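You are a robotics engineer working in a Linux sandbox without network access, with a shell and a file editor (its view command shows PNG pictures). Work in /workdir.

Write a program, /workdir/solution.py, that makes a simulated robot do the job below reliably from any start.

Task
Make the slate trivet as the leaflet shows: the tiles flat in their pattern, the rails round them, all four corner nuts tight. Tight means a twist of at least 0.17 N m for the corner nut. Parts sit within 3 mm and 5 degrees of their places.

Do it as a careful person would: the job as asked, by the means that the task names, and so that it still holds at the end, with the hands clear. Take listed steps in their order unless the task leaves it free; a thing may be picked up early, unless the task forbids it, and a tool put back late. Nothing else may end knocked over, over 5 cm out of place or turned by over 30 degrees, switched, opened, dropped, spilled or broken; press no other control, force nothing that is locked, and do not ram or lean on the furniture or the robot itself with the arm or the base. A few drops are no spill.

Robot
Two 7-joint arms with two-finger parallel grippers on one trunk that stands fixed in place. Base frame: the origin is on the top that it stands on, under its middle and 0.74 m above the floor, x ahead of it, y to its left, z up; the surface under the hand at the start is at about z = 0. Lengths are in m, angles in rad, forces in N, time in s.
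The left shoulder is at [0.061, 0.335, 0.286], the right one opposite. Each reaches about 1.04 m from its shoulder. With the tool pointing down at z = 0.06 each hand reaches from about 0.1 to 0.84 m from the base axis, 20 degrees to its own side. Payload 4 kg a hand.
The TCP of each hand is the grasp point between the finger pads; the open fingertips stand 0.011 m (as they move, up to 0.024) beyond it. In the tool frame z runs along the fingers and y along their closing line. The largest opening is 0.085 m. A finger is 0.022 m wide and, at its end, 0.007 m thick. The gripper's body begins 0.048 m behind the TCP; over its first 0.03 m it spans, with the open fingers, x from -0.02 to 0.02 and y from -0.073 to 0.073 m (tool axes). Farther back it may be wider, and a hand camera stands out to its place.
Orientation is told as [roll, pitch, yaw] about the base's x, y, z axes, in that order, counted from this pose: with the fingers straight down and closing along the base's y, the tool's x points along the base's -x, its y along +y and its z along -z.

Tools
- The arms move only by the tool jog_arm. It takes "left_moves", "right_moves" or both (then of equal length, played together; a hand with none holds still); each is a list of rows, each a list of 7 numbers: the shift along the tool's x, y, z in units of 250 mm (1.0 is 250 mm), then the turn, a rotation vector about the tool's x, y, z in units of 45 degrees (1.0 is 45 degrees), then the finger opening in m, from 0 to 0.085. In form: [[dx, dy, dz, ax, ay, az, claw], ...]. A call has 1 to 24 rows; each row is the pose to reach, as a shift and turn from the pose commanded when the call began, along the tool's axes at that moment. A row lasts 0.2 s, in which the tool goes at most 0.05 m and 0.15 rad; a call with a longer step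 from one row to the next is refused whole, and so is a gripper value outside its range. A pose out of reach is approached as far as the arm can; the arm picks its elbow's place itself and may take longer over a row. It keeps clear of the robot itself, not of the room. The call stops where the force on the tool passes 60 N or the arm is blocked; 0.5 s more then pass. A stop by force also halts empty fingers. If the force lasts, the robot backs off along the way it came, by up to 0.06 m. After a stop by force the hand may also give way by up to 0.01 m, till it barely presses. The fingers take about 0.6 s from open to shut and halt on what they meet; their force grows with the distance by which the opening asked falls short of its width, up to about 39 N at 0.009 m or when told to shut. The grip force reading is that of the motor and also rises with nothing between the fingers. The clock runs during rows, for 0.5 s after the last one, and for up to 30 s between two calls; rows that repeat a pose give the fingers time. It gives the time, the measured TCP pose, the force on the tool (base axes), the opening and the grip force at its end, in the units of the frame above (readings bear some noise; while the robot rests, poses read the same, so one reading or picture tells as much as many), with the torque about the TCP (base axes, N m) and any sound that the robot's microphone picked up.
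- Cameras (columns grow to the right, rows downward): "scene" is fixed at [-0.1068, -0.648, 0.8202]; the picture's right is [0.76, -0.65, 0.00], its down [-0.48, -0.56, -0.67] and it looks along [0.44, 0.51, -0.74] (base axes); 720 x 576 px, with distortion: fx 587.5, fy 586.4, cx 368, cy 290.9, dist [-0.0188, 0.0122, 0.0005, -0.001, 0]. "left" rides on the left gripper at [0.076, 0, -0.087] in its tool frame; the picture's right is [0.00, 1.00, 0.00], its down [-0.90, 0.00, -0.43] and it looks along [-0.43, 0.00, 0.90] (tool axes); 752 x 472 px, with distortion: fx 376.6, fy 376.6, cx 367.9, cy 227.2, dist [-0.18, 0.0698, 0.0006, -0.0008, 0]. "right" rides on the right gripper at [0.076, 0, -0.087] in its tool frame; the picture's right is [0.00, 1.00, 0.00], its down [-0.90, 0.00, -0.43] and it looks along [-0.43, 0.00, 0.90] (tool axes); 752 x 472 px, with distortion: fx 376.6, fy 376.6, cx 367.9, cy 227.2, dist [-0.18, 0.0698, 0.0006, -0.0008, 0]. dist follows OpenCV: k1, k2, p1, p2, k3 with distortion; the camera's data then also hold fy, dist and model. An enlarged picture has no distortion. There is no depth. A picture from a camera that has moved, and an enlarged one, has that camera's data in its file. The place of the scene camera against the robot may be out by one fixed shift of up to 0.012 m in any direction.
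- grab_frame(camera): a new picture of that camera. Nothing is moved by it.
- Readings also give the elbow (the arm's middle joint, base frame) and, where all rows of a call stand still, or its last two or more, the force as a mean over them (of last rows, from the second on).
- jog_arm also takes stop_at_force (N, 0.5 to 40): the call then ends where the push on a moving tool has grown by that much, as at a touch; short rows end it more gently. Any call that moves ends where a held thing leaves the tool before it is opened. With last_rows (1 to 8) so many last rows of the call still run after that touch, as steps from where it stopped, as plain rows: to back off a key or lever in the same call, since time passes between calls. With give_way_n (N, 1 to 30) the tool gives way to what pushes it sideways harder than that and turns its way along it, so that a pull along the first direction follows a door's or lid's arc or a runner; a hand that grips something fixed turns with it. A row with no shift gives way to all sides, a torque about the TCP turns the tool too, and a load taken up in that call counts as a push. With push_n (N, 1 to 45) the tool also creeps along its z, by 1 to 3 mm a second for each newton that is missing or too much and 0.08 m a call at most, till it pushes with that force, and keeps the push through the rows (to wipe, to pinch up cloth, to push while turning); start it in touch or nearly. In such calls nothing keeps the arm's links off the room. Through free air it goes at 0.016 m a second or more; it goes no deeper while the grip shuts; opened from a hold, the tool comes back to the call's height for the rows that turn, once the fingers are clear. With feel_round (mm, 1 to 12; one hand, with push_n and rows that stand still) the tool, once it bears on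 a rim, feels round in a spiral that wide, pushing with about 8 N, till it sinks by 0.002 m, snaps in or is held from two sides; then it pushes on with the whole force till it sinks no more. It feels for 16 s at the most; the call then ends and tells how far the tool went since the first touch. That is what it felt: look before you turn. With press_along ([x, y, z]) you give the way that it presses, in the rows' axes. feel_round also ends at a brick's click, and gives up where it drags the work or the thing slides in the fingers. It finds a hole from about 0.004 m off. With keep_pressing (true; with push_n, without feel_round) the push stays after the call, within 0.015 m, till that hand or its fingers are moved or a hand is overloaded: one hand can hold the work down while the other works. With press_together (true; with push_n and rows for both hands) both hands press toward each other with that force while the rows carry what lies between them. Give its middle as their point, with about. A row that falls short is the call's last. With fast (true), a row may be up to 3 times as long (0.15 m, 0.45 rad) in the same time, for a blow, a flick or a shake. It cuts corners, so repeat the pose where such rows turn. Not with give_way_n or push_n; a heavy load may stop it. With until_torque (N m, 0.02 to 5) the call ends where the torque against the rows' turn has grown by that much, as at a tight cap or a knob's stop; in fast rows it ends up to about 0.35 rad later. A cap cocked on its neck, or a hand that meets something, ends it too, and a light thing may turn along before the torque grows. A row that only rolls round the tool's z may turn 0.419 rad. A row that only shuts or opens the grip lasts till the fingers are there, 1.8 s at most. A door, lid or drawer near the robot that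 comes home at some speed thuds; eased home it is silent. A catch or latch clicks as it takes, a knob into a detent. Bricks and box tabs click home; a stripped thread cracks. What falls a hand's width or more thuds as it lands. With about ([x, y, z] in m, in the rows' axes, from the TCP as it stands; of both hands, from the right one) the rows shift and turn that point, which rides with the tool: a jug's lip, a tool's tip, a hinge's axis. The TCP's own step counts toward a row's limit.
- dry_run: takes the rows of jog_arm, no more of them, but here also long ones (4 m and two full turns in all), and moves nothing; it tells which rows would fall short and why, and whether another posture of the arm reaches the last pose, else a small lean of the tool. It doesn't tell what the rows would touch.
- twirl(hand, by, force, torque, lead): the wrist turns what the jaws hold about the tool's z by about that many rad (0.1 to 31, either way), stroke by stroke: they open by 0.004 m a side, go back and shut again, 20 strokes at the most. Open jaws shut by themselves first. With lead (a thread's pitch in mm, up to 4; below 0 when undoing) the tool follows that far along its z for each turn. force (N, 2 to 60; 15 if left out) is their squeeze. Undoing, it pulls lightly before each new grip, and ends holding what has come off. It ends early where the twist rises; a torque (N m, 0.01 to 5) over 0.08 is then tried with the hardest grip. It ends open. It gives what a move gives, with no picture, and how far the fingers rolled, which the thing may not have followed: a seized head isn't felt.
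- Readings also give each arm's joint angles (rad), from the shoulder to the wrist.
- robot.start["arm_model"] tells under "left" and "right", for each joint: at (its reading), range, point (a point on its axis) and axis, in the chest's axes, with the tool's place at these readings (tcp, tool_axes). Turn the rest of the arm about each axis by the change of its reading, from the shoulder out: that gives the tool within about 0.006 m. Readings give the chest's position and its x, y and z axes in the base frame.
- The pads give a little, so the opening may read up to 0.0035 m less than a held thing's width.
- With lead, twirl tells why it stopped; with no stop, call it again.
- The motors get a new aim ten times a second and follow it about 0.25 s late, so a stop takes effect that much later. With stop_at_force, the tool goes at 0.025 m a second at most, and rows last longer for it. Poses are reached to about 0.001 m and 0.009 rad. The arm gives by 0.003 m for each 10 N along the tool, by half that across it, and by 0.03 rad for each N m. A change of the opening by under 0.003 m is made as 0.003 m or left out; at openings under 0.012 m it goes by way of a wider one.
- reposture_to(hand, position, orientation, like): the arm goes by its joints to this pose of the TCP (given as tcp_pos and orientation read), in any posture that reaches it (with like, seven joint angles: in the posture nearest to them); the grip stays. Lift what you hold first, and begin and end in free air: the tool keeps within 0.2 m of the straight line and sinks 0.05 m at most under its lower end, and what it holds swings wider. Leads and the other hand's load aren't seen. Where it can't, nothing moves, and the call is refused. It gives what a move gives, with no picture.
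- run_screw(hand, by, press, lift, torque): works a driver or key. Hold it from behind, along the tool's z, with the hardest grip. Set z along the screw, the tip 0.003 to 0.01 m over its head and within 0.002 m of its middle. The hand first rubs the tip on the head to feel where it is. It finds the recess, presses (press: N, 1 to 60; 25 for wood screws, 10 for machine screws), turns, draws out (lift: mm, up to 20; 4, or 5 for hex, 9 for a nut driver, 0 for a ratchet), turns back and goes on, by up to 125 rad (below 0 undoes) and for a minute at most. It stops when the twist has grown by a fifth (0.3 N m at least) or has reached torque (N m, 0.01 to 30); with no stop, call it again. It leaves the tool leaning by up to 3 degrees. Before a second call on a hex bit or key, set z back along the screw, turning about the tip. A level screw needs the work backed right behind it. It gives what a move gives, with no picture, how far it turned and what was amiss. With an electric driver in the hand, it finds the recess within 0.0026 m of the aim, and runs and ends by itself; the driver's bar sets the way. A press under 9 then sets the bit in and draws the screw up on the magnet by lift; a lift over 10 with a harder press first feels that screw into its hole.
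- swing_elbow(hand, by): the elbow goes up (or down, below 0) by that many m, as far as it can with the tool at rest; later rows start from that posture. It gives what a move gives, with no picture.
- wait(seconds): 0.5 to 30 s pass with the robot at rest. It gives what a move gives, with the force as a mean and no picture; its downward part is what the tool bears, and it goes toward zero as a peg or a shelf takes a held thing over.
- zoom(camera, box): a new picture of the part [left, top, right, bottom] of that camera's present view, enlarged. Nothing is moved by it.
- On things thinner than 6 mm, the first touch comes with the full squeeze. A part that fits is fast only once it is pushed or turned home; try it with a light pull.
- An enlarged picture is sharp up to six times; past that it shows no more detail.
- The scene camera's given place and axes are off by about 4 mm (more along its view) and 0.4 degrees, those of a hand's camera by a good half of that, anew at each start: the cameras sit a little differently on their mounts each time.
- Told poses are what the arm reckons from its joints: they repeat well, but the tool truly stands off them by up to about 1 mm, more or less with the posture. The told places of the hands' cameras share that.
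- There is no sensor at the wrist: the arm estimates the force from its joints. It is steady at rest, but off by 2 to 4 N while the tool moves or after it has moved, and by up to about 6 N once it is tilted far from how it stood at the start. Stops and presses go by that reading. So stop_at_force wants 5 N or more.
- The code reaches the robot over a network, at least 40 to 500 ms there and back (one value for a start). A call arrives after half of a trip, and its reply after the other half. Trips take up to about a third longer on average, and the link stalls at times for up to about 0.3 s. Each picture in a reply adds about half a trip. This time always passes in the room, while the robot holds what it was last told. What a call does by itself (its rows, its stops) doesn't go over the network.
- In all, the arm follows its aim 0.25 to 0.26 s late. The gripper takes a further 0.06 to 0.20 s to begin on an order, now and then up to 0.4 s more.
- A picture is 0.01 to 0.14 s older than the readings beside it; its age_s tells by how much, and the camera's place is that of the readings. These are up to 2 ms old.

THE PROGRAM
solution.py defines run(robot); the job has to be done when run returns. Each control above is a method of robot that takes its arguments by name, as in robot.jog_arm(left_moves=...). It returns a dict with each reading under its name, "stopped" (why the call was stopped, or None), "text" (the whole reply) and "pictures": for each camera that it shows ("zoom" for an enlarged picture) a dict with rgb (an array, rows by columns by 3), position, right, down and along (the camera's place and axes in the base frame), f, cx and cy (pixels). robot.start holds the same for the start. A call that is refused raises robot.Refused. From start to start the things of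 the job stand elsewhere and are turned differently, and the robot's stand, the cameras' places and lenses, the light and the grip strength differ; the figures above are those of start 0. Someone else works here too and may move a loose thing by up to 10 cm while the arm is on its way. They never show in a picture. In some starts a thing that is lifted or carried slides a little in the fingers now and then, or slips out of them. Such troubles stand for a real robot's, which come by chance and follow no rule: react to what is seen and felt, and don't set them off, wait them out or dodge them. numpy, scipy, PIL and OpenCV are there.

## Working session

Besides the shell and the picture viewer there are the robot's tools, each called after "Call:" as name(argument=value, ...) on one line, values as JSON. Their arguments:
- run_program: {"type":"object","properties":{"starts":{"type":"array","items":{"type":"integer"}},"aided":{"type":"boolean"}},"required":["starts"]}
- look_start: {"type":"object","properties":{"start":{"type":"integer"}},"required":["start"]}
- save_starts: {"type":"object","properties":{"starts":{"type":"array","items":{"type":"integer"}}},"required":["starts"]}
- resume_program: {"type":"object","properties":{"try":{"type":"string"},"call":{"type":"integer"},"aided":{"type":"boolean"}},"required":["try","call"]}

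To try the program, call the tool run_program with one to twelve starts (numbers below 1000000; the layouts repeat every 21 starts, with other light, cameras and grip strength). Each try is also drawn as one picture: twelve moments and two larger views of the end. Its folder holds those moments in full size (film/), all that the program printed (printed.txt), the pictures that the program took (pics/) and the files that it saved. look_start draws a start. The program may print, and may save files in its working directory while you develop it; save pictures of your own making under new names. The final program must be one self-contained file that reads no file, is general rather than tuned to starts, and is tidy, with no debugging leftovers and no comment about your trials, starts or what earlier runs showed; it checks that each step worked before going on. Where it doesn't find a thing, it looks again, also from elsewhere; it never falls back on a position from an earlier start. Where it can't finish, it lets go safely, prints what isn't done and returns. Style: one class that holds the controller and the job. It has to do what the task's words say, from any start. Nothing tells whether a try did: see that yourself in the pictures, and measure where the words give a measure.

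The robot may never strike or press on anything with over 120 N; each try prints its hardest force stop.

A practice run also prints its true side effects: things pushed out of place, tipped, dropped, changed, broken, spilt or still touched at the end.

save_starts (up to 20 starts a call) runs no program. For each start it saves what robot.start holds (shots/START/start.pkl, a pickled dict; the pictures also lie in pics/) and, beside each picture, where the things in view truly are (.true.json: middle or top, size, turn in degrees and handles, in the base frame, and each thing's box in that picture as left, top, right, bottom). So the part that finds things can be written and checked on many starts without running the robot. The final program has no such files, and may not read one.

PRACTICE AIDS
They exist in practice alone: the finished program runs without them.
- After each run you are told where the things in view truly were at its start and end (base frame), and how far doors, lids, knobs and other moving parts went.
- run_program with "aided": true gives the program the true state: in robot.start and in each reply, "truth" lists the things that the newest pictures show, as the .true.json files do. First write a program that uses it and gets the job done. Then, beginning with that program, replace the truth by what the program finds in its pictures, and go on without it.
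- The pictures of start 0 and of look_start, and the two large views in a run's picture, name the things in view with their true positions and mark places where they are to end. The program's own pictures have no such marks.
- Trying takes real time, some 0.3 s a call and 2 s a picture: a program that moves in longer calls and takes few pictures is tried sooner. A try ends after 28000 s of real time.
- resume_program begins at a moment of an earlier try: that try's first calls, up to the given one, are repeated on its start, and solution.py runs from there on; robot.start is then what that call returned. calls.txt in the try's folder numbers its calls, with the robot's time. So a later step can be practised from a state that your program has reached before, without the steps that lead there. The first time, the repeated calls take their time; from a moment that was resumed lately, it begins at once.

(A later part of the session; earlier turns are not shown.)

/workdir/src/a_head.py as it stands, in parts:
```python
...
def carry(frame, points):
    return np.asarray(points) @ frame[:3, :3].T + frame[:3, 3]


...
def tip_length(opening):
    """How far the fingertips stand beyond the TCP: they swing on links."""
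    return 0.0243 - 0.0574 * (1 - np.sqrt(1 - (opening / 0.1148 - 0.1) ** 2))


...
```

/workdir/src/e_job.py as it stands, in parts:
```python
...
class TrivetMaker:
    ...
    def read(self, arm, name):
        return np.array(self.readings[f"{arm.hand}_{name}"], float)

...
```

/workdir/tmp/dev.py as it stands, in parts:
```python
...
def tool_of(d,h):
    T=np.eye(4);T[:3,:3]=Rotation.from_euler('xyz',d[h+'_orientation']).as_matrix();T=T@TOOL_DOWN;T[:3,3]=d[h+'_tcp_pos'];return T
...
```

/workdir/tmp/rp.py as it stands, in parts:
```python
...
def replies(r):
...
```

Call:
resume_program(try="044_start135", call=42, aided=true)

```text
start 135: the program crashed; ended at 109 s after 1 calls; force stops 0; side effects: trivet long1 is still touched; picture: runs/045_start135/film.png
truly, at the start (base frame, m): trivet board middle [0.455, 0.008, 0.025], turned -91.0 degrees; long rail middle [0.19, -0.02, 0.008], turned -86.0 degrees; short rail middle [0.452, 0.22, 0.008], turned 17.0 degrees; long rail middle [0.267, 0.021, 0.008], turned -85.0 degrees; short rail middle [0.406, -0.201, 0.008], turned -5.0 degrees; orange square tile middle [0.409, 0.315, 0.006], turned -112.0 degrees; orange square tile middle [0.094, -0.161, 0.006], turned -153.0 degrees; green square tile middle [0.272, 0.498, 0.006], turned -64.0 degrees; beige corner tile middle [0.605, 0.366, 0.006], turned 109.0 degrees; beige corner tile middle [0.185, -0.416, 0.006], turned 108.0 degrees; beige corner tile middle [0.426, -0.344, 0.006], turned 169.0 degrees; beige corner tile middle [0.459, 0.411, 0.006], turned 143.0 degrees; black end tile middle [0.396, -0.47, 0.006], turned 36.0 degrees; grey end tile middle [0.268, 0.223, 0.006], turned 31.0 degrees; grey end tile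 middle [0.271, 0.331, 0.006], turned -132.0 degrees; black end tile middle [0.643, -0.316, 0.006], turned 113.0 degrees
truly, at the end (base frame, m): trivet board middle [0.455, 0.008, 0.025], turned -91.0 degrees; long rail middle [0.19, -0.02, 0.008], turned -86.0 degrees; short rail middle [0.452, 0.22, 0.008], turned 17.0 degrees; long rail middle [0.273, -0.045, 0.008], turned -84.0 degrees; short rail middle [0.406, -0.201, 0.008], turned -5.0 degrees; orange square tile middle [0.409, 0.315, 0.006], turned -112.0 degrees; orange square tile middle [0.094, -0.161, 0.006], turned -153.0 degrees; green square tile middle [0.272, 0.498, 0.006], turned -64.0 degrees; beige corner tile middle [0.605, 0.366, 0.006], turned 109.0 degrees; beige corner tile middle [0.185, -0.416, 0.006], turned 108.0 degrees; beige corner tile middle [0.426, -0.344, 0.006], turned 169.0 degrees; beige corner tile middle [0.459, 0.411, 0.006], turned 143.0 degrees; black end tile middle [0.396, -0.47, 0.006], turned 36.0 degrees; grey end tile middle [0.268, 0.223, 0.006], turned 31.0 degrees; grey end tile middle [0.271, 0.331, 0.006], turned -132.0 degrees; black end tile middle [0.643, -0.316, 0.006], turned 113.0 degrees
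start 109.0 [0.2718, -0.0398, 0.0282] [-0.003, -0.004, 1.665] 0.0259 26.2 [-0.14, -0.15, 0.18]
    {'name': 'long rail', 'centre': [0.19, -0.02, 0.008], 'size': [0.276, 0.026, 0.016], 'yaw': -86.0, 'tilt': 0, 'foot_top_z': [0.0, 0.016]}
    {'name': 'long rail', 'centre': [0.273, -0.045, 0.008], 'size': [0.276, 0.026, 0.016], 'yaw': -84.0, 'tilt': 0, 'foot_top_z': [0.0, 0.016]}
Traceback (most recent call last):
  File "solution.py", line 8, in run
    show("scene", robot.grab_frame(camera="scene"))
    ~~~~^^^^^^^^^^^^^^^^^^^^^^^^^^^^^^^^^^^^^^^^^^^
  File "solution.py", line 3, in show
    print(tag, d["clock"], d.get("left_tcp_pos"), d.get("left_orientation"), d.get("left_opening"), d.get("left_grip_force"), d.get("left_torque"))
               ~^^^^^^^^^
KeyError: 'clock'
```

```bash
cd /workdir && cp tmp/solution_044.py solution.py && sed -n 128,205p src/b_vision.py; sed -n 100,200p src/c_find.py; cat tmp/devlean.py; grep -h "rail slipped" runs/0[2-4]*/printed.txt --exclude-dir='037*' | wc -l
```

```text
    return offsets[pad:-pad], response[:, pad:-pad]


def belonging(view, model, frame, edges, normals, offsets):
    """How far an edge at each offset counts for a plain model: the colour of its top has to run right up to it.

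    That tells its own edges from those of shadows and of neighbours.
    """
    inward = edges * np.r_[0.65, 0.65, 0, np.ones(11)] + np.eye(14)[2] * model.top
    own = sample(view.tones, edge_pixels(view, inward, frame)[0]).mean(1, keepdims=True)
    behind = np.r_[offsets[0] + STEP * np.arange(-16, 0), offsets] - 2
    spots = edge_pixels(view, edges, frame)[0][:, None] + behind[None, :, None, None] * normals[:, None, None]
    unlike = (((sample(view.tones, spots).mean(2) - own) / (0.2, 0.12, 0.08)) ** 2).sum(2)
    alike = np.exp(-0.5 * ndimage.maximum_filter1d(unlike, 17, axis=1)[:, 8:-8])
    return (0.25 + 0.75 * alike) * np.where(edges[:, 9:10] > 0.99, 1.0, 0.6)


def best_match(jacobian, strengths, offsets, slack, finest):
    """The change of pose that lays most edge pieces on found edges, by a search from coarse to fine."""
    dice, index = np.random.default_rng(0), np.arange(len(jacobian))
    changes = np.vstack([np.zeros(6), dice.normal(size=(1500, 6)) * slack])
    width = max(finest, offsets[-1] / 6)
    while True:
        span = int(np.ceil(1.5 * width / STEP))
        dome = -0.4 * (np.arange(-span, span + 1) * STEP / width) ** 2
        near = ndimage.grey_dilation(strengths, structure=dome[None], mode="constant").clip(0)
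        near[:, [0, -1]] = 0
        bins = np.clip((changes @ jacobian.T - offsets[0]) / STEP + 0.5, 0, len(offsets) - 1).astype(int)
        score = near[index, bins].sum(1) - 0.15 * ((changes / slack) ** 2).sum(1)
        changes = changes[np.argsort(-score)[:50]]
        if width <= finest:
            return changes[0]
        scaled = jacobian * slack / (0.6 * width)
        spread = np.linalg.cholesky(np.linalg.inv(scaled.T @ scaled / len(scaled) + 4 * np.eye(6)))
        changes = np.vstack([changes, changes.repeat(30, 0) + dice.normal(size=(1500, 6)) @ spread.T * slack])
        width = max(finest, 0.6 * width)


def fit(view, model, frame, slack, blockers=()):
    """Fit a model to the edges of a picture.

    slack gives, for each shift and turn in the model's own axes, how far the guess may be out.
    The result holds the pose, the share of the outline that was found, and how strongly the edges support it.
    """
    slack, start = np.maximum(np.array(slack, float), 1e-7), frame
    finest = max(0.7, 0.00025 * view.focal[0] / np.linalg.norm(frame[:3, 3] - view.frame[:3, 3]))
    for stage, leeway in enumerate((slack, slack / 4, slack * 0)):
        edges, outline, whole = visible_edges(view, model, frame, blockers)
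        if outline.sum() < 4:
            return Item(frame=start, share=0.0, support=0.0, whole=0.0, seen=0)
        pixels, normals = edge_pixels(view, edges, frame)
        nudges = [project(view, carry(frame @ screw(1e-5 * axis), edges[:, :3])) for axis in np.eye(6)]
        jacobian = np.stack([((nudged - pixels[:, 4]) * normals).sum(1) / 1e-5 for nudged in nudges], 1)
        reach = min(70, 2.2 * np.linalg.norm(jacobian * leeway, axis=1).max() + 3 * finest)
        offsets, response = edge_responses(view, edges, pixels, normals, reach)
        peaks = np.where(response >= ndimage.maximum_filter1d(response, 3), response, 0)
        worth = belonging(view, model, frame, edges, normals, offsets) if model.plain else np.where(outline, 1.0, 0.4)[:, None]
        strengths = worth * peaks ** 2 / (peaks ** 2 + 0.1 ** 2)
        if stage < 2:
            frame = frame @ screw(best_match(jacobian, strengths, offsets, leeway, finest))
    drift, change, index = unscrew(inverse(start) @ frame), np.zeros(6), np.arange(len(edges))
    for _ in range(6):
        nearness = np.exp(-0.5 * ((offsets - (jacobian @ change)[:, None]) / finest) ** 2)
        best = np.clip((strengths * nearness).argmax(1), 1, len(offsets) - 2)
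        before, peak, after = (response[index, best + k] for k in (-1, 0, 1))
        found = offsets[best] + STEP * np.clip(0.5 * (before - after) / np.minimum(before - 2 * peak + after, -1e-6), -1, 1)
        miss = (found - jacobian @ change) / finest
        weight = strengths[index, best] / (1 + miss ** 2) ** 2 / finest ** 2
        normal = jacobian.T @ (weight[:, None] * jacobian) + np.diag(1 / slack ** 2)
        change = np.linalg.solve(normal, jacobian.T @ (weight * found) - drift / slack ** 2)
    # The two edges of a narrow joint between tiles blur into one, which lies a little outside.
    good = (np.abs(miss - 0.8) < 3.2 if model.plain else np.abs(miss) < 1.6) & (peaks[index, best] > 0.06)
    # A long part matches along its sides wherever it slides, so the least supported direction caps the share.
    across = unit(jacobian[:, :2])
    weakest = eigvalsh(*(across[pieces].T @ across[pieces] + 1.5 * np.eye(2) for pieces in (good & outline, outline)))[0]
    return Item(frame=frame @ screw(change), share=min(good[outline].mean(), weakest + 0.3), whole=whole, edges=edges,
                support=weight.sum() * finest ** 2 / outline.sum(), seen=int(outline.sum()), good=good, outline=outline,
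                normals=normals, pixels=pixels[:, 4] + normals * found[:, None])
def colour_fit(view, name, frame):
    """How well a part's top has its colour, how far that runs on past a side, and how bare its surroundings are."""
    model = KINDS[name].shape
    top, (ring, white) = top_tones(view, model, frame), surroundings(view, model, frame)
    if len(ring) < 4 or len(top) < 4:
        return 0.0, 1.0, 0.0
    bare = np.maximum(likeness("table", ring - white), likeness("board", ring - white))
    beyond = [tones_at(view, frame, corners_and_middles(model)[1] + 0.008 * model.body.normals[:-2, :2], z) for z in (0, model.top)]
    spill = np.min([likeness(name, tones - white) * seen for tones, seen in beyond], 0)
    return likeness(name, top - white).mean(), spill.max(), bare.mean() * (white[0] > -0.9)


def hue_fit(view, name, frame):
    """How much of a part's top has its hue, however bright it is; it may look paler from close by, or deeper if it slopes."""
    model = KINDS[name].shape
    tones = top_tones(view, model, frame) - surroundings(view, model, frame)[1] * (frame[2, 3] < 0.01)
    tones[:, 0] = COLOURS[family(name)][:, 0].mean()
    gains = (0.75, 1, 1.4) if slope(frame) > 0.25 else (1, 1.4)
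    return max(likeness(name, tones * (1, gain, gain)).mean() for gain in gains) if len(tones) else 0.0


def grain(brightness, fine, coarse):
    return np.abs(cv2.GaussianBlur(brightness, (0, 0), fine) - cv2.GaussianBlur(brightness, (0, 0), coarse))


def end_tile_name(view, frame):
    """Which end tile lies there: glare can make a black one look grey, but only the grey ones are mottled."""
    grid = np.dstack(np.meshgrid(np.arange(-0.016, 0.016, 0.0005), np.arange(-0.029, 0.029, 0.0005), [TILE_HEIGHT]))
    top = sample(view.tones, project(view, carry(frame, grid)))[..., 0] - view.tint[0] - surroundings(view, END, frame)[1][0]
    return "grey tile" if np.median(top) + 60 * np.median(grain(top, 3, 6)) > -0.17 else "black tile"


def table_round(view, frame):
    """Whether it is bright and even round a place, as the table is; beside the table, floor tiles look like parts."""
    ring = np.vstack([circle(*frame[:2, 3], radius, 40) for radius in (0.045, 0.06, 0.075)])
    pixels = project(view, np.c_[ring, np.zeros(len(ring))])
    seen, brightness = in_sight(view, pixels), view.tones[..., 0]
    bright, rough = (sample(image, pixels[None])[0][seen] for image in (brightness, grain(brightness, 1.5, 5)))
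    return seen.any() and np.percentile(bright, 70) - view.usual_light - 25 * np.percentile(rough, 30) > -0.75


def find_parts(view, names, middle, radius):
    """The parts of these kinds that lie on the table within a square round the middle."""
    plan, found = chart(view, 0.008, middle, radius, 0.002), []
    for name in names:
        kind = KINDS[name]
        size = np.abs(kind.shape.outline).max()
        slack = (max(0.003, 0.08 * size), 0.003, 0.0005, 0, 0, min(0.08, 0.002 / size) if kind.period else 0)
        for guess in best_places(plan, likeness(name, plan.tones) * plan.seen, kind.shape, kind.period, 0.009, 0.42):
            result = fit(view, kind.shape, guess, slack)
            if result.whole < 0.85:
                continue
            # Bottom edges may be lost in a shadow, and glare may wash out the colour of wood and brass.
            share = max(result.share, result.good[result.edges[:, 9] > 0.99].mean())
            match, spill, bare = colour_fit(view, name, result.frame)
            match = max(match, 0.7 * (result.share > 0.95 and not kind.shape.plain))
            merit = share * result.whole * match * min(1.0, bare / 0.8) * (1 - 0.5 * spill)
            if share > (0.65 if kind.shape.plain else 0.87) and merit > 0.5:
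                told = end_tile_name(view, result.frame) if kind is END_KIND else name
                found.append((merit + 3 * size, loose_part(told if told in names else name, levelled(result.frame, 0))))
    kept = []
    for _, part in sorted(found, key=lambda pair: -pair[0]):
        if not any(overlap(part, other) for other in kept):
            kept.append(part)
    return kept


def stray_colour(view, name, z, middle, radius, things):
    """A chart, and where on it the colour of a part shows though other things (name and solid) should show there."""
    plan = chart(view, z, middle, radius, 0.002, dict(things).get("board"))
    expected = 0.6 * likeness("table", plan.tones)
    for other, solid in things:
        covered = hides(solid, plan.ground, view.frame[:3, 3]).reshape(expected.shape)
        alike = np.array_equal(COLOURS[family(other)], COLOURS[family(name)])
        expected[covered] = 1 if alike else 0.6 * likeness(other, plan.tones[covered])
    return plan, likeness(name, plan.tones) * (1 - expected) * plan.seen


def stray_places(view, name, level, middle, radius, things):
    """The likeliest poses in which a part lies on a level."""
    sort = KINDS[name]
    plan, evidence = stray_colour(view, name, level + 0.8 * sort.shape.top, middle, radius, things)
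    return [raised(place, level) for place in best_places(plan, evidence, sort.shape, sort.period, 0.009, 0.25)[:4]]


def leaning_places(view, name, board, things):
    """The likeliest poses in which a tile leans on the board or on a long rail."""
    plan, evidence = stray_colour(view, name, BOARD_HEIGHT, board[:2, 3], 0.25, things)
    frames, eye, rim_points = board @ leaning_poses(name), view.frame[:3, 3], np.vstack(corners_and_middles(KINDS[name].shape))
    frames, scores = frames[(unit(eye - frames[:, :3, 3]) * frames[:, :3, 2]).sum(1) > 0.3], 0
    for share, weight in ((0.45, 0.4), (0.85, 0.6), (1.25, -1)):
        rays = (frames @ np.c_[share * rim_points, np.tile((TILE_HEIGHT, 1), (len(rim_points), 1))].T).swapaxes(1, 2)[..., :3] - eye
        cells = (eye + rays * (BOARD_HEIGHT - eye[2]) / rays[..., 2:] - plan.points[0, 0]) / plan.cell
        scores = scores + weight * ndimage.map_coordinates(evidence, (cells[..., 1], cells[..., 0]), order=1).mean(1)
    places = []
    for index in np.argsort(-scores)[:min(300, (scores > 0.25).sum())]:
        if sum(np.linalg.norm((frames[index] - place)[:3, 3]) < 0.04 for place in places) < 6:
            places.append(frames[index])
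    return places[:15]


exec(open('/workdir/tmp/devrun.py').read().split("def run(robot)")[0])


class Lean(Dev):
    busy, site, count_drops = None, None, 0

    def known(self, name):
        parts = super().known(name)
        if self.site is not None and family(name) == self.busy:
            parts = [p for p in parts if np.linalg.norm(p.frame[:2, 3] - self.site) < 0.11]
        return parts

    def wanted(self, name):
        return 1 if self.site is not None and family(name) == self.busy else super().wanted(name)

    def deliver(self, arm, due):
        name = arm.load.name
        if not name.endswith("tile") or not due:
            return super().deliver(arm, due)
        if self.site is not None:
            self.say(f"RECOVERED {name}")
            self.site = None
            self.rounds += 1
            return
        self.travel(arm, raised(arm.aim, 0.06))
        self.check_load(arm, self.look(arm))
        frames = leaning_poses(name)
        lean = np.arccos(frames[:, 2, 2])
        low = self.dice.uniform(0.5, 0.95)
        frames = frames[(lean > low) & (lean < low + 0.3) & (frames[:, 0, 3] ** 2 / 0.1 ** 2 + frames[:, 1, 3] ** 2 / 0.07 ** 2 < 3.2)]
        if self.rounds % 2 == 0:
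            frames = leaning_poses(name)
            frames = frames[(np.abs(frames[:, 1, 3]) < 0.076) & (np.abs(frames[:, 0, 3]) < 0.1) & (lean > 0.5)]
        frames = self.board @ self.dice.permutation(frames)[:1500]
        frames = frames[outside(placed(LEAFLET, self.leaflet), frames[:, :3, 3]) > 0.09]
        ways = like_turns(name) @ arm.load.grip
        tools = (raised(frames, 0.0015)[:, None] @ ways).reshape(-1, 4, 4)
        costs = self.effort(arm, np.stack([tools, raised(tools, 0.06)]), 0.06).max(0)
        for k in np.flatnonzero(costs < costs.min() + 15):
            frame = frames[k // len(ways)]
            if (gaps(finger_solids(tools[k], KINDS[name].width + 0.01), self.clutter() + [TABLE])[0] > 0.0005
                    and gaps([body(name, frame)], [body(p.name, p.frame) for p in self.loose])[0] > 0.01):
                break
        else:
            raise RuntimeError("no site")
        arm.load.grip = ways[k % len(ways)]
        self.travel(arm, raised(tools[k], 0.06))
        self.move(arm, raised(tools[k], 0.015))
        self.lower(arm, tools[k][2, 3], 6)
        arm.load = None
        self.set_claw(arm, KINDS[name].width + 0.012)
        self.move(arm, drawn_back(arm.aim, 0.04))
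        self.lift(arm, 0.04)
        self.lost, self.site = Item(name=name, frame=frame), frame[:2, 3]
        self.say("PLACED " + self.describe(self.lost))

    def describe(self, part):
        return f"{part.name} {(inverse(self.board) @ part.frame)[:3, 3].round(3)} lean {np.degrees(np.arccos(min(1, part.frame[2, 2]))):.0f}"

    def sweep_off(self, part):
        self.say("SWEEP " + self.describe(part))
        return super().sweep_off(part)

    def topple(self, part):
        self.say("TOPPLE " + self.describe(part))
        return super().topple(part)

    def pick(self, plan):
        self.say("pick " + self.describe(plan.part))
        return super().pick(plan)

    def drag(self, part, shift):
        self.say(f"drag {self.describe(part)} by {shift.round(3)}")
        return super().drag(part, shift)

    def advance(self):
        self.steps_taken += 1
        if self.steps_taken > 16:
            self.setbacks = 99
            raise RuntimeError("too many steps")
        if self.site is not None and not self.lost and not self.known(self.busy) and not any(arm.load for arm in self.arms):
            self.checkpoint()
            self.say("SEARCH")
            self.steps_taken += 5
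            return self.survey([self.busy], self.odds_round(pose(*self.site), 0.15), 3)
        return super().advance()

    def work(self):
        self.find_room()
        self.prepare()
        while (reached := self.progress()) < 2:
            self.steps_taken = 0
            self.persist(self.advance, lambda: self.progress() > reached, 9)
        self.rounds = 0
        for self.busy in ("grey tile", "beige tile", "orange tile", "black tile", "green tile"):
            for seat in self.seats:
                seat.done = seat.name != self.busy
            for _ in range(2):
                self.steps_taken, goal = 0, self.rounds
                try:
                    self.persist(self.advance, lambda: self.rounds > goal, 5)
                except RuntimeError as e:
                    self.say(f"FAILED {e}")
                    self.site = None
                    break
            with suppress(RuntimeError):
                self.finish()
        self.say("END")


def run(robot):
    Lean(robot).work()
8
```

```bash
cd /workdir && sed -n 1,99p src/c_find.py; sed -n 160,226p src/a_head.py; sed -n 408,422p src/a_head.py; cat tmp/dev.py
```

```text
# ---------------------------------------------------------------- finding things

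# Lowest and highest tones of each thing against the bare table.
COLOURS = {name: np.array(ranges).T for name, ranges in {
    "table": [(-0.5, 0.25), (-0.08, 0.1), (-0.05, 0.05)],
    "board": [(-0.65, -0.1), (0.36, 0.68), (0.12, 0.28)],
    "long rail": [(-1.6, -0.3), (0.25, 0.95), (0.22, 0.65)],
    "short rail": [(-1.6, -0.3), (0.25, 0.95), (0.22, 0.65)],
    "orange tile": [(-0.85, -0.25), (0.55, 1.1), (0.29, 0.52)],
    "green tile": [(-1.2, -0.15), (-0.2, 0.05), (-0.35, -0.11)],
    "beige tile": [(-0.6, 0.05), (0.14, 0.31), (0.02, 0.13)],
    "grey tile": [(-0.62, -0.2), (-0.18, -0.045), (-0.05, 0.03)],
    "black tile": [(-2.2, -0.72), (-0.15, 0.08), (-0.05, 0.07)],
    "nut": [(-1.7, 0.5), (0.3, 1.5), (-0.05, 0.38)],
}.items()}
BOARD_HUE = np.float32((0.5, 0.2))


def likeness(name, tones):
    low, high = COLOURS[family(name)]
    return np.clip(np.minimum(tones - low, high - tones) / (0.2, 0.065, 0.05) + 1, 0, 1).min(-1)


def table_tint(view):
    """The tones of the bare table: the least warm of the bright colours in the picture."""
    tones = view.tones[::4, ::4][view.blocked[::4, ::4] == 0]
    tones = tones[tones[:, 0] > np.percentile(tones[:, 0], 95) - 0.4]
    return np.median(tones[np.abs(tones[:, 1] - np.percentile(tones[:, 1], 15)) < 0.08], 0)


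def lighting(tones):
    """How bright the bare table would be where the table or the board shows these tones."""
    return tones[..., 0] + 0.35 * np.clip(tones[..., 1] / 0.5, 0, 1)


def chart(view, z, middle, radius, cell, board=None):
    """A picture laid out on the level z as seen from straight above, in tones against the table."""
    steps, eye = np.arange(-radius, radius, cell), view.frame[:3, 3]
    points = np.dstack(np.meshgrid(middle[0] + steps, middle[1] + steps, [z]))
    ground, pixels = (eye + (points - eye) * eye[2] / (eye[2] - z)).reshape(-1, 3), project(view, points)
    seen = in_sight(view, pixels) & (unit(eye - points)[..., 2] > 0.3)
    tones = sample(cv2.GaussianBlur(view.tones, (0, 0), 0.8), pixels) - view.tint.astype(np.float32)
    window, size = np.ones((2 * int(0.04 / cell) + 1,) * 2, np.uint8), (int(0.12 / cell),) * 2
    usual = hides(board, ground, eye).reshape(*seen.shape, 1) * BOARD_HUE if board else 0
    # The lamps differ in colour, so the cast is taken out place by place: first roughly, then finely.
    for allowed in (0.2, 0.1):
        light = cv2.dilate(np.where(seen, lighting(tones), -9).astype(np.float32), window)
        light = cv2.erode(np.where(seen, light, 9).astype(np.float32), window)
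        cast = tones[..., 1:] - usual
        bare = (seen & (np.abs(cast[..., 0]) < allowed) & (lighting(tones) > light - 0.1)).astype(np.float32)
        tones[..., 1:] -= cv2.blur(cast * bare[..., None], size) / (cv2.blur(bare, size)[..., None] + 0.05)
    tones[..., 0] -= np.maximum(light, -1.0)
    return Item(points=points, ground=ground, tones=tones, seen=seen, cell=cell)


def best_places(plan, evidence, model, period, band, least):
    """Poses, best first, where the evidence fills a model's outline and is lacking round it."""
    size = np.linalg.norm(model.outline, axis=1).max()
    steps = np.arange(-int((size + band) / plan.cell) - 1, int((size + band) / plan.cell) + 2) * plan.cell
    grid, column = np.dstack(np.meshgrid(steps, steps, [0.0])), prism(model.outline, -1, 1)
    yaws = np.linspace(0, period, max(1, int(period * size / (0.7 * band))), endpoint=False)
    best, best_yaw = np.full(evidence.shape, -1.0, np.float32), np.zeros(evidence.shape)
    for yaw in yaws:
        distance = outside(placed(column, pose(yaw=yaw)), grid)
        inner, outer = distance < -0.15 * band, (distance > 0.3 * band) & (distance < 1.2 * band)
        kernel = (inner / inner.sum() - outer / outer.sum()).astype(np.float32)
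        score = cv2.filter2D(evidence.astype(np.float32), -1, kernel, borderType=cv2.BORDER_CONSTANT)
        best_yaw[score > best] = yaw
        best = np.maximum(best, score)
    peaks = np.argwhere((best > least) & (best >= ndimage.maximum_filter(best, int(0.025 / plan.cell))))
    peaks = sorted(map(tuple, peaks), key=lambda peak: -best[peak])
    return [pose(*plan.points[peak][:2], 0, best_yaw[peak]) for peak in peaks[:8]]


def tones_at(view, frame, points, z):
    """The tones against the table at points on a level of a part's axes, and which of them are seen."""
    pixels = project(view, carry(frame, np.c_[points, np.full(len(points), z)]))
    return sample(view.tones, pixels[None])[0] - view.tint, in_sight(view, pixels)


def corners_and_middles(model):
    return model.outline, (model.outline + np.roll(model.outline, -1, 0)) / 2


def top_tones(view, model, frame):
    points = np.vstack([share * p for p in corners_and_middles(model) for share in (0.45, 0.6, 0.75)])
    tones, seen = tones_at(view, frame, points, model.top)
    return tones[seen]


def surroundings(view, model, frame):
    """The tones seen round a part's foot, and those that the bare table has in the light which falls there."""
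    points = np.vstack([p + gap * model.body.normals[:-2, :2] for p in corners_and_middles(model) for gap in (0.014, 0.024)])
    tones, seen = tones_at(view, frame, points, 0)
    level = np.percentile(lighting(tones[seen]), 70) if seen.any() else 0.0
    bare = seen & (np.abs(tones[:, 1]) < 0.22) & (tones[:, 0] > level - 0.15)
    return tones[seen], np.r_[level, np.median(np.vstack([tones[bare, 1:], np.zeros((2, 2))]), 0)]


        if apart.max() < reach:
            least = np.minimum(least, (apart + shifts @ normals.T).max(1))
    return least


def free_ways(solid, others, shifts):
    """Along which shifts a solid slides without running into others."""
    free = np.ones(len(shifts), bool)
    for other in others:
        allowed = min(0.0, gaps([solid], [other])[0]) - 0.0002
        for share in (0.03, 0.1, 0.2, 0.35, 0.5, 0.65, 0.8, 1.0):
            free &= gaps([solid], [other], share * shifts) > allowed
    return free


def level_grid(reach, step):
    steps = np.arange(-round(reach / step), round(reach / step) + 1) * step
    return np.dstack(np.meshgrid(steps, steps, [0.0])).reshape(-1, 3)


def strokes(a, b, spacing, face, other, role, trim=0.0012):
    """Short pieces of the edge a-b between two faces: middle, direction, half length, normals, role."""
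    a, b = np.array([a, b], float) - BEVEL * (face + other) * (role == EDGE)
    length = np.linalg.norm(b - a)
    trim = min(trim, 0.15 * length)
    count = max(1, int(round((length - 2 * trim) / spacing)))
    half = (length - 2 * trim) / count / 2
    along = (b - a) / length
    return [np.r_[a + along * (trim + (2 * k + 1) * half), along, half, face, other, role] for k in range(count)]


def shape(solids, spacing, extra=(), uprights=True, plain=False):
    """Solids together with the pieces of their edges that lie on the outside; a plain shape has one even colour."""
    rows = []
    for solid in solids:
        count = len(solid.outline)
        own = []
        for k in range(count):
            a, b, side = solid.outline[k], solid.outline[(k + 1) % count], solid.normals[k]
            own += strokes([*a, solid.top], [*b, solid.top], spacing, UP, side, EDGE)
            own += strokes([*a, solid.bottom], [*b, solid.bottom], spacing, DOWN, side, EDGE)
            if uprights:
                own += strokes([*b, solid.bottom], [*b, solid.top], 0.02, solid.normals[(k + 1) % count], side, EDGE)
        rows += [row for row in own if all(outside(other, row[:3]) > 2 * BEVEL for other in solids if other is not solid)]
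    widest = max(solids, key=lambda solid: np.ptp(solid.outline[:, 0]))
    return Item(solids=solids, edges=np.array(rows + list(extra)), outline=widest.outline, top=solids[-1].top,
                body=prism(widest.outline, solids[0].bottom, solids[-1].top), plain=plain)


def joined(pieces):
    """One model out of several, each given with its pose."""
    edges, solids = [], []
    for model, frame in pieces:
        rows = model.edges.copy()
        rows[:, :3] = carry(frame, rows[:, :3])
        for first in (3, 7, 10):
            rows[:, first:first + 3] = rows[:, first:first + 3] @ frame[:3, :3].T
        edges.append(rows)
        solids += [placed(solid, frame) for solid in model.solids]
    return Item(edges=np.vstack(edges), solids=solids, plain=False)


def rim(x, y, z, radius):
    ring = circle(x, y, radius / np.cos(np.pi / 12), 12)
    return [row for a, b in zip(ring, np.roll(ring, -1, 0)) for row in strokes([*a, z], [*b, z], 1, UP, UP, RIM, 0.0003)]


                poses.append(places @ frame)
    return np.vstack(poses)


def nearest_turn(name, frame, reference):
    """Of a part's poses that look the same, the one that is turned most like the reference."""
    period, turn = KINDS[name].period, heading(inverse(frame) @ reference)
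    return frame @ pose(yaw=turn - wrap(turn, period) if period else turn)


def like_turns(name):
    """The turns after which a part looks the same."""
    return np.array([pose(yaw=turn) for turn in np.arange(0, TURN - 0.01, KINDS[name].period or TURN / 16)])


import sys,pickle,json,time,glob,os
from PIL import Image
SRC=os.environ.get('SRC','/workdir/src')
for f in sorted(glob.glob(SRC+'/[a-d]_*.py')): exec(compile(open(f).read(),f,'exec'))
np.set_printoptions(precision=4,suppress=True,linewidth=200)
_mv=make_view
def make_view(p):
    v=_mv(p);v.rgb=np.asarray(p['rgb'],np.float32);return v
def ld(run,n): return pickle.load(open(f'/workdir/runs/{run}/{n}.pkl','rb'))
def tool_of(d,h):
    T=np.eye(4);T[:3,:3]=Rotation.from_euler('xyz',d[h+'_orientation']).as_matrix();T=T@TOOL_DOWN;T[:3,3]=d[h+'_tcp_pos'];return T
MOUNT0=np.eye(4);MOUNT0[:3,:3]=Rotation.from_matrix(np.array([[0,1,0],[-.9026,0,-.4305],[-.4305,0,.9026]]).T).as_matrix();MOUNT0[:3,3]=[.076,0,-.087]
def hview(p,mount=MOUNT0,h=None):
    h=h or p.get('hand','left');T=tool_of(p['state'],h);v=make_view(p,T@mount);block_fingers(v,T,p['state'][h+'_opening']);v.tool=T;return v
def draw(view,fits,k=2,crop=None):
    im=view.rgb.copy();im[view.blocked>0]=im[view.blocked>0]*.7+[0,0,70]
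    im=cv2.resize(im.clip(0,255).astype(np.uint8),None,fx=k,fy=k,interpolation=cv2.INTER_CUBIC)
    for r in fits:
        if not hasattr(r,'edges'): continue
        for e,g,o in zip(r.edges,r.good,r.outline):
            a,b=(project(view,carry(r.frame,[e[:3]-e[3:6]*e[6]*.6,e[:3]+e[3:6]*e[6]*.6]))+.5)*k-.5
            cv2.line(im,tuple((a*16).round().astype(int)),tuple((b*16).round().astype(int)),((0,255,0) if o else (0,200,255)) if g else (255,0,0),1,cv2.LINE_AA,4)
    if crop is not None: im=im[crop[1]*k:crop[3]*k,crop[0]*k:crop[2]*k]
    return im
def sheet(ims,cols,name='/workdir/tmp/a.png'):
    H=max(i.shape[0] for i in ims);W=max(i.shape[1] for i in ims)
    ims=[np.pad(i,((0,H-i.shape[0]),(0,W-i.shape[1]),(0,0))) for i in ims]
    while len(ims)%cols: ims.append(ims[0]*0)
    Image.fromarray(np.vstack([np.hstack(ims[i:i+cols]) for i in range(0,len(ims),cols)])).save(name)
def show(T): 
    s=unscrew(T);return '[%.1f %.1f %.1f | %.2f %.2f %.2f]'%(*(s[:3]*1000),*np.degrees(Rotation.from_matrix(T[:3,:3]).as_euler('xyz')))
def tpose(t):
    T=pose(*t['centre'][:2],t['foot_top_z'][0],np.radians(t['yaw']))
    if 'board' in t['name']: return raised(T,BOARD_HEIGHT)
    if 'beige' in t['name']: c=CORNER_MIDDLE-(CORNER_LEG-CORNER_CLIP)/2;return T@pose(c,c)
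    return T
def tkind(t):
    w=t['name'].split();return t['name'] if 'rail' in t['name'] else 'nut' if 'nut' in w else w[0]+' '+w[-1]
def start(s): return pickle.load(open(f'/workdir/shots/{s}/start.pkl','rb'))
def truth(s):
    out={}
    for c in ('scene','left','right'):
        j=json.load(open(f'/workdir/shots/{s}/pics/000_{c}.true.json'));j=j if isinstance(j,list) else j['things']
        for t in j: out[(t['name'],*t['centre'])]=t
    return list(out.values())
```

```bash
cd /workdir && export OMP_NUM_THREADS=1 OPENBLAS_NUM_THREADS=1 && grep -n "def load_balls" -A10 src/d_arm.py; grep -n "def drawn_back" -A4 src/*.py; grep -n "^QUARTER_TURN" src/*.py; grep -n "def overlap" -A8 src/*.py; grep -n "def apart" -A6 src/*.py; grep -n "def make_view" -A14 src/b_vision.py; grep -n "def make_camera" -A12 src/b_vision.py; ls runs/044_start137/pics/465_right.json && cat runs/044_start137/pics/465_right.json | head -c 900; python - <<'P'
exec(open('/workdir/tmp/rp.py').read().split("class Dev")[0])
hs=[]
for d in sorted(glob.glob('/workdir/runs/0[2-4]*/replies.pkl')):
    if '/037' in d: continue
    f=open(d,'rb');row=[]
    while True:
        try: c,k,a,r=pickle.load(f)
        except Exception: break
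        if k=='jog_arm' and a.get('stop_at_force')==12:
            h='left' if 'left_moves' in a else 'right';T=tool_of(r,h)
            z=min(carry(T,[(x,0,tip_length(DRAG_OPENING)) for x in (-FINGER_HALF,FINGER_HALF)])[:,2])
            row.append(round(1000*(z-0.036),1))
    hs+=row
print(len(hs),np.sort(hs))
P
```

```text
157:def load_balls(name, grip):
158-    """Balls along the outline of a held part, in tool axes."""
159-    model = KINDS[name].shape
160-    ring = np.c_[model.outline, np.full(len(model.outline), model.top / 2)][::1 if KINDS[name].period else 6]
161-    points = np.vstack([np.linspace(a, b, 1 + int(np.linalg.norm(b - a) / 0.03), endpoint=False)
162-                        for a, b in zip(ring, np.roll(ring, -1, 0))])
163-    return np.c_[carry(inverse(grip), points), np.full(len(points), model.top / 2)]
164-
165-
166-def arm_balls(arm, angles, local):
167-    """Balls that cover an arm at stacks of joint angles, together with balls given in tool axes."""
src/a_head.py:90:def drawn_back(tools, by):
src/a_head.py-91-    return tools @ pose(z=-by)
src/a_head.py-92-
src/a_head.py-93-
src/a_head.py-94-def slope(frame):
src/a_head.py:111:QUARTER_TURN = screw([0, 0, 0, 0, -np.pi / 2, 0])
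src/c_find.py:205:def overlap(part, other):
src/c_find.py-206-    """Whether the middle of one of two parts lies within the other."""
src/c_find.py-207-    return any(outside(placed(prism(KINDS[a.name].shape.outline, -1, 1), levelled(a.frame)), b.frame[:3, 3]) < 0.003
src/c_find.py-208-               for a, b in ((part, other), (other, part)))
src/c_find.py-209-
src/c_find.py-210-
src/c_find.py-211-def fit_together(views, model, guess, slack, mounting):
src/c_find.py-212-    """Fit a thing that stands on the table to several pictures: its place and how many edges bear it out.
src/c_find.py-213-
src/c_find.py:201:def apart(part, other):
src/c_find.py-202-    return np.linalg.norm(part.frame[:2, 3] - other.frame[:2, 3])
src/c_find.py-203-
src/c_find.py-204-
src/c_find.py-205-def overlap(part, other):
src/c_find.py-206-    """Whether the middle of one of two parts lies within the other."""
src/c_find.py-207-    return any(outside(placed(prism(KINDS[a.name].shape.outline, -1, 1), levelled(a.frame)), b.frame[:3, 3]) < 0.003
18:def make_view(picture):
19-    """A picture with its camera."""
20-    rgb = np.asarray(picture["rgb"], np.float32) + 12
21-    return Item(**vars(make_camera(picture)), light=rgb ** 1.8, tones=np.log(rgb) @ TONE_MIX)
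22-
23-
24-def project(view, points):
25-    """Pixels of points given in the base frame; what is behind the camera lands far outside."""
26-    local = (points - view.frame[:3, 3]) @ view.frame[:3, :3]
27-    depth = np.maximum(local[..., 2], 1e-3)
28-    x, y = np.clip(local[..., 0] / depth, -4, 4), np.clip(local[..., 1] / depth, -4, 4)
29-    k1, k2, p1, p2, k3 = view.dist
30-    rr = x * x + y * y
31-    held = np.minimum(rr, 2.2)
32-    radial = 1 + held * (k1 + held * (k2 + held * k3))
8:def make_camera(picture):
9-    """The camera of a picture, with a mask for what is hidden from it."""
10-    frame = pose(*picture["position"])
11-    frame[:3, :3] = Rotation.from_matrix(np.transpose([picture["right"], picture["down"], picture["along"]])).as_matrix()
12-    return Item(frame=frame, blocked=np.zeros(np.shape(picture["rgb"])[:2], np.uint8),
13-                focal=np.array([picture["f"], picture.get("fy", picture["f"])], float),
14-                centre=np.array([picture["cx"], picture["cy"]], float),
15-                dist=np.array(picture.get("dist", np.zeros(5)), float))
16-
17-
18-def make_view(picture):
19-    """A picture with its camera."""
20-    rgb = np.asarray(picture["rgb"], np.float32) + 12
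runs/044_start137/pics/465_right.json
{"position": [0.6884, -0.2419, 0.2871], "right": [0.1362, -0.9907, -0.0003], "down": [-0.8956, -0.1233, 0.4275], "along": [-0.4236, -0.058, -0.904], "f": 376.6, "cx": 367.9, "cy": 227.2, "fy": 376.6, "dist": [-0.18, 0.0698, 0.0006, -0.0008, 0], "model": "radial", "age_s": 0.08}193 [-1.7 -1.4 -1.3 -1.2 -1.1 -1.1 -1.1 -1.  -1.  -1.  -0.9 -0.8 -0.8 -0.8 -0.7 -0.7 -0.6 -0.6 -0.6 -0.6 -0.6 -0.5 -0.5 -0.5 -0.5 -0.5 -0.4 -0.4 -0.4 -0.4 -0.4 -0.4 -0.4 -0.4 -0.4 -0.4 -0.4 -0.3 -0.3
 -0.3 -0.3 -0.3 -0.3 -0.3 -0.3 -0.3 -0.3 -0.3 -0.3 -0.3 -0.3 -0.2 -0.2 -0.2 -0.2 -0.2 -0.2 -0.2 -0.2 -0.2 -0.2 -0.2 -0.2 -0.2 -0.2 -0.2 -0.2 -0.2 -0.2 -0.2 -0.1 -0.1 -0.1 -0.1 -0.1 -0.1 -0.1 -0.1
 -0.1 -0.1 -0.1 -0.1 -0.1 -0.1 -0.1 -0.1 -0.1 -0.1 -0.1 -0.1 -0.1 -0.1 -0.1 -0.1 -0.1  0.   0.   0.   0.   0.  -0.   0.   0.   0.   0.   0.   0.   0.  -0.   0.   0.   0.   0.   0.   0.   0.  -0.
  0.   0.   0.   0.   0.   0.   0.  -0.   0.   0.   0.   0.   0.   0.   0.   0.   0.   0.   0.   0.1  0.1  0.1  0.1  0.1  0.1  0.1  0.1  0.1  0.1  0.1  0.1  0.2  0.2  0.2  0.2  0.2  0.2  0.2  0.2
  0.2  0.3  0.3  0.3  0.4  0.4  0.4  0.5  0.5  0.7  0.8  0.9  0.9  0.9  1.   3.8  3.8  3.8  3.9  4.   4.5  4.5  4.5  4.6  4.8  4.8  4.8  4.9  4.9  4.9  5.   5.   5.   5.   5.1  5.1  5.3]
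```

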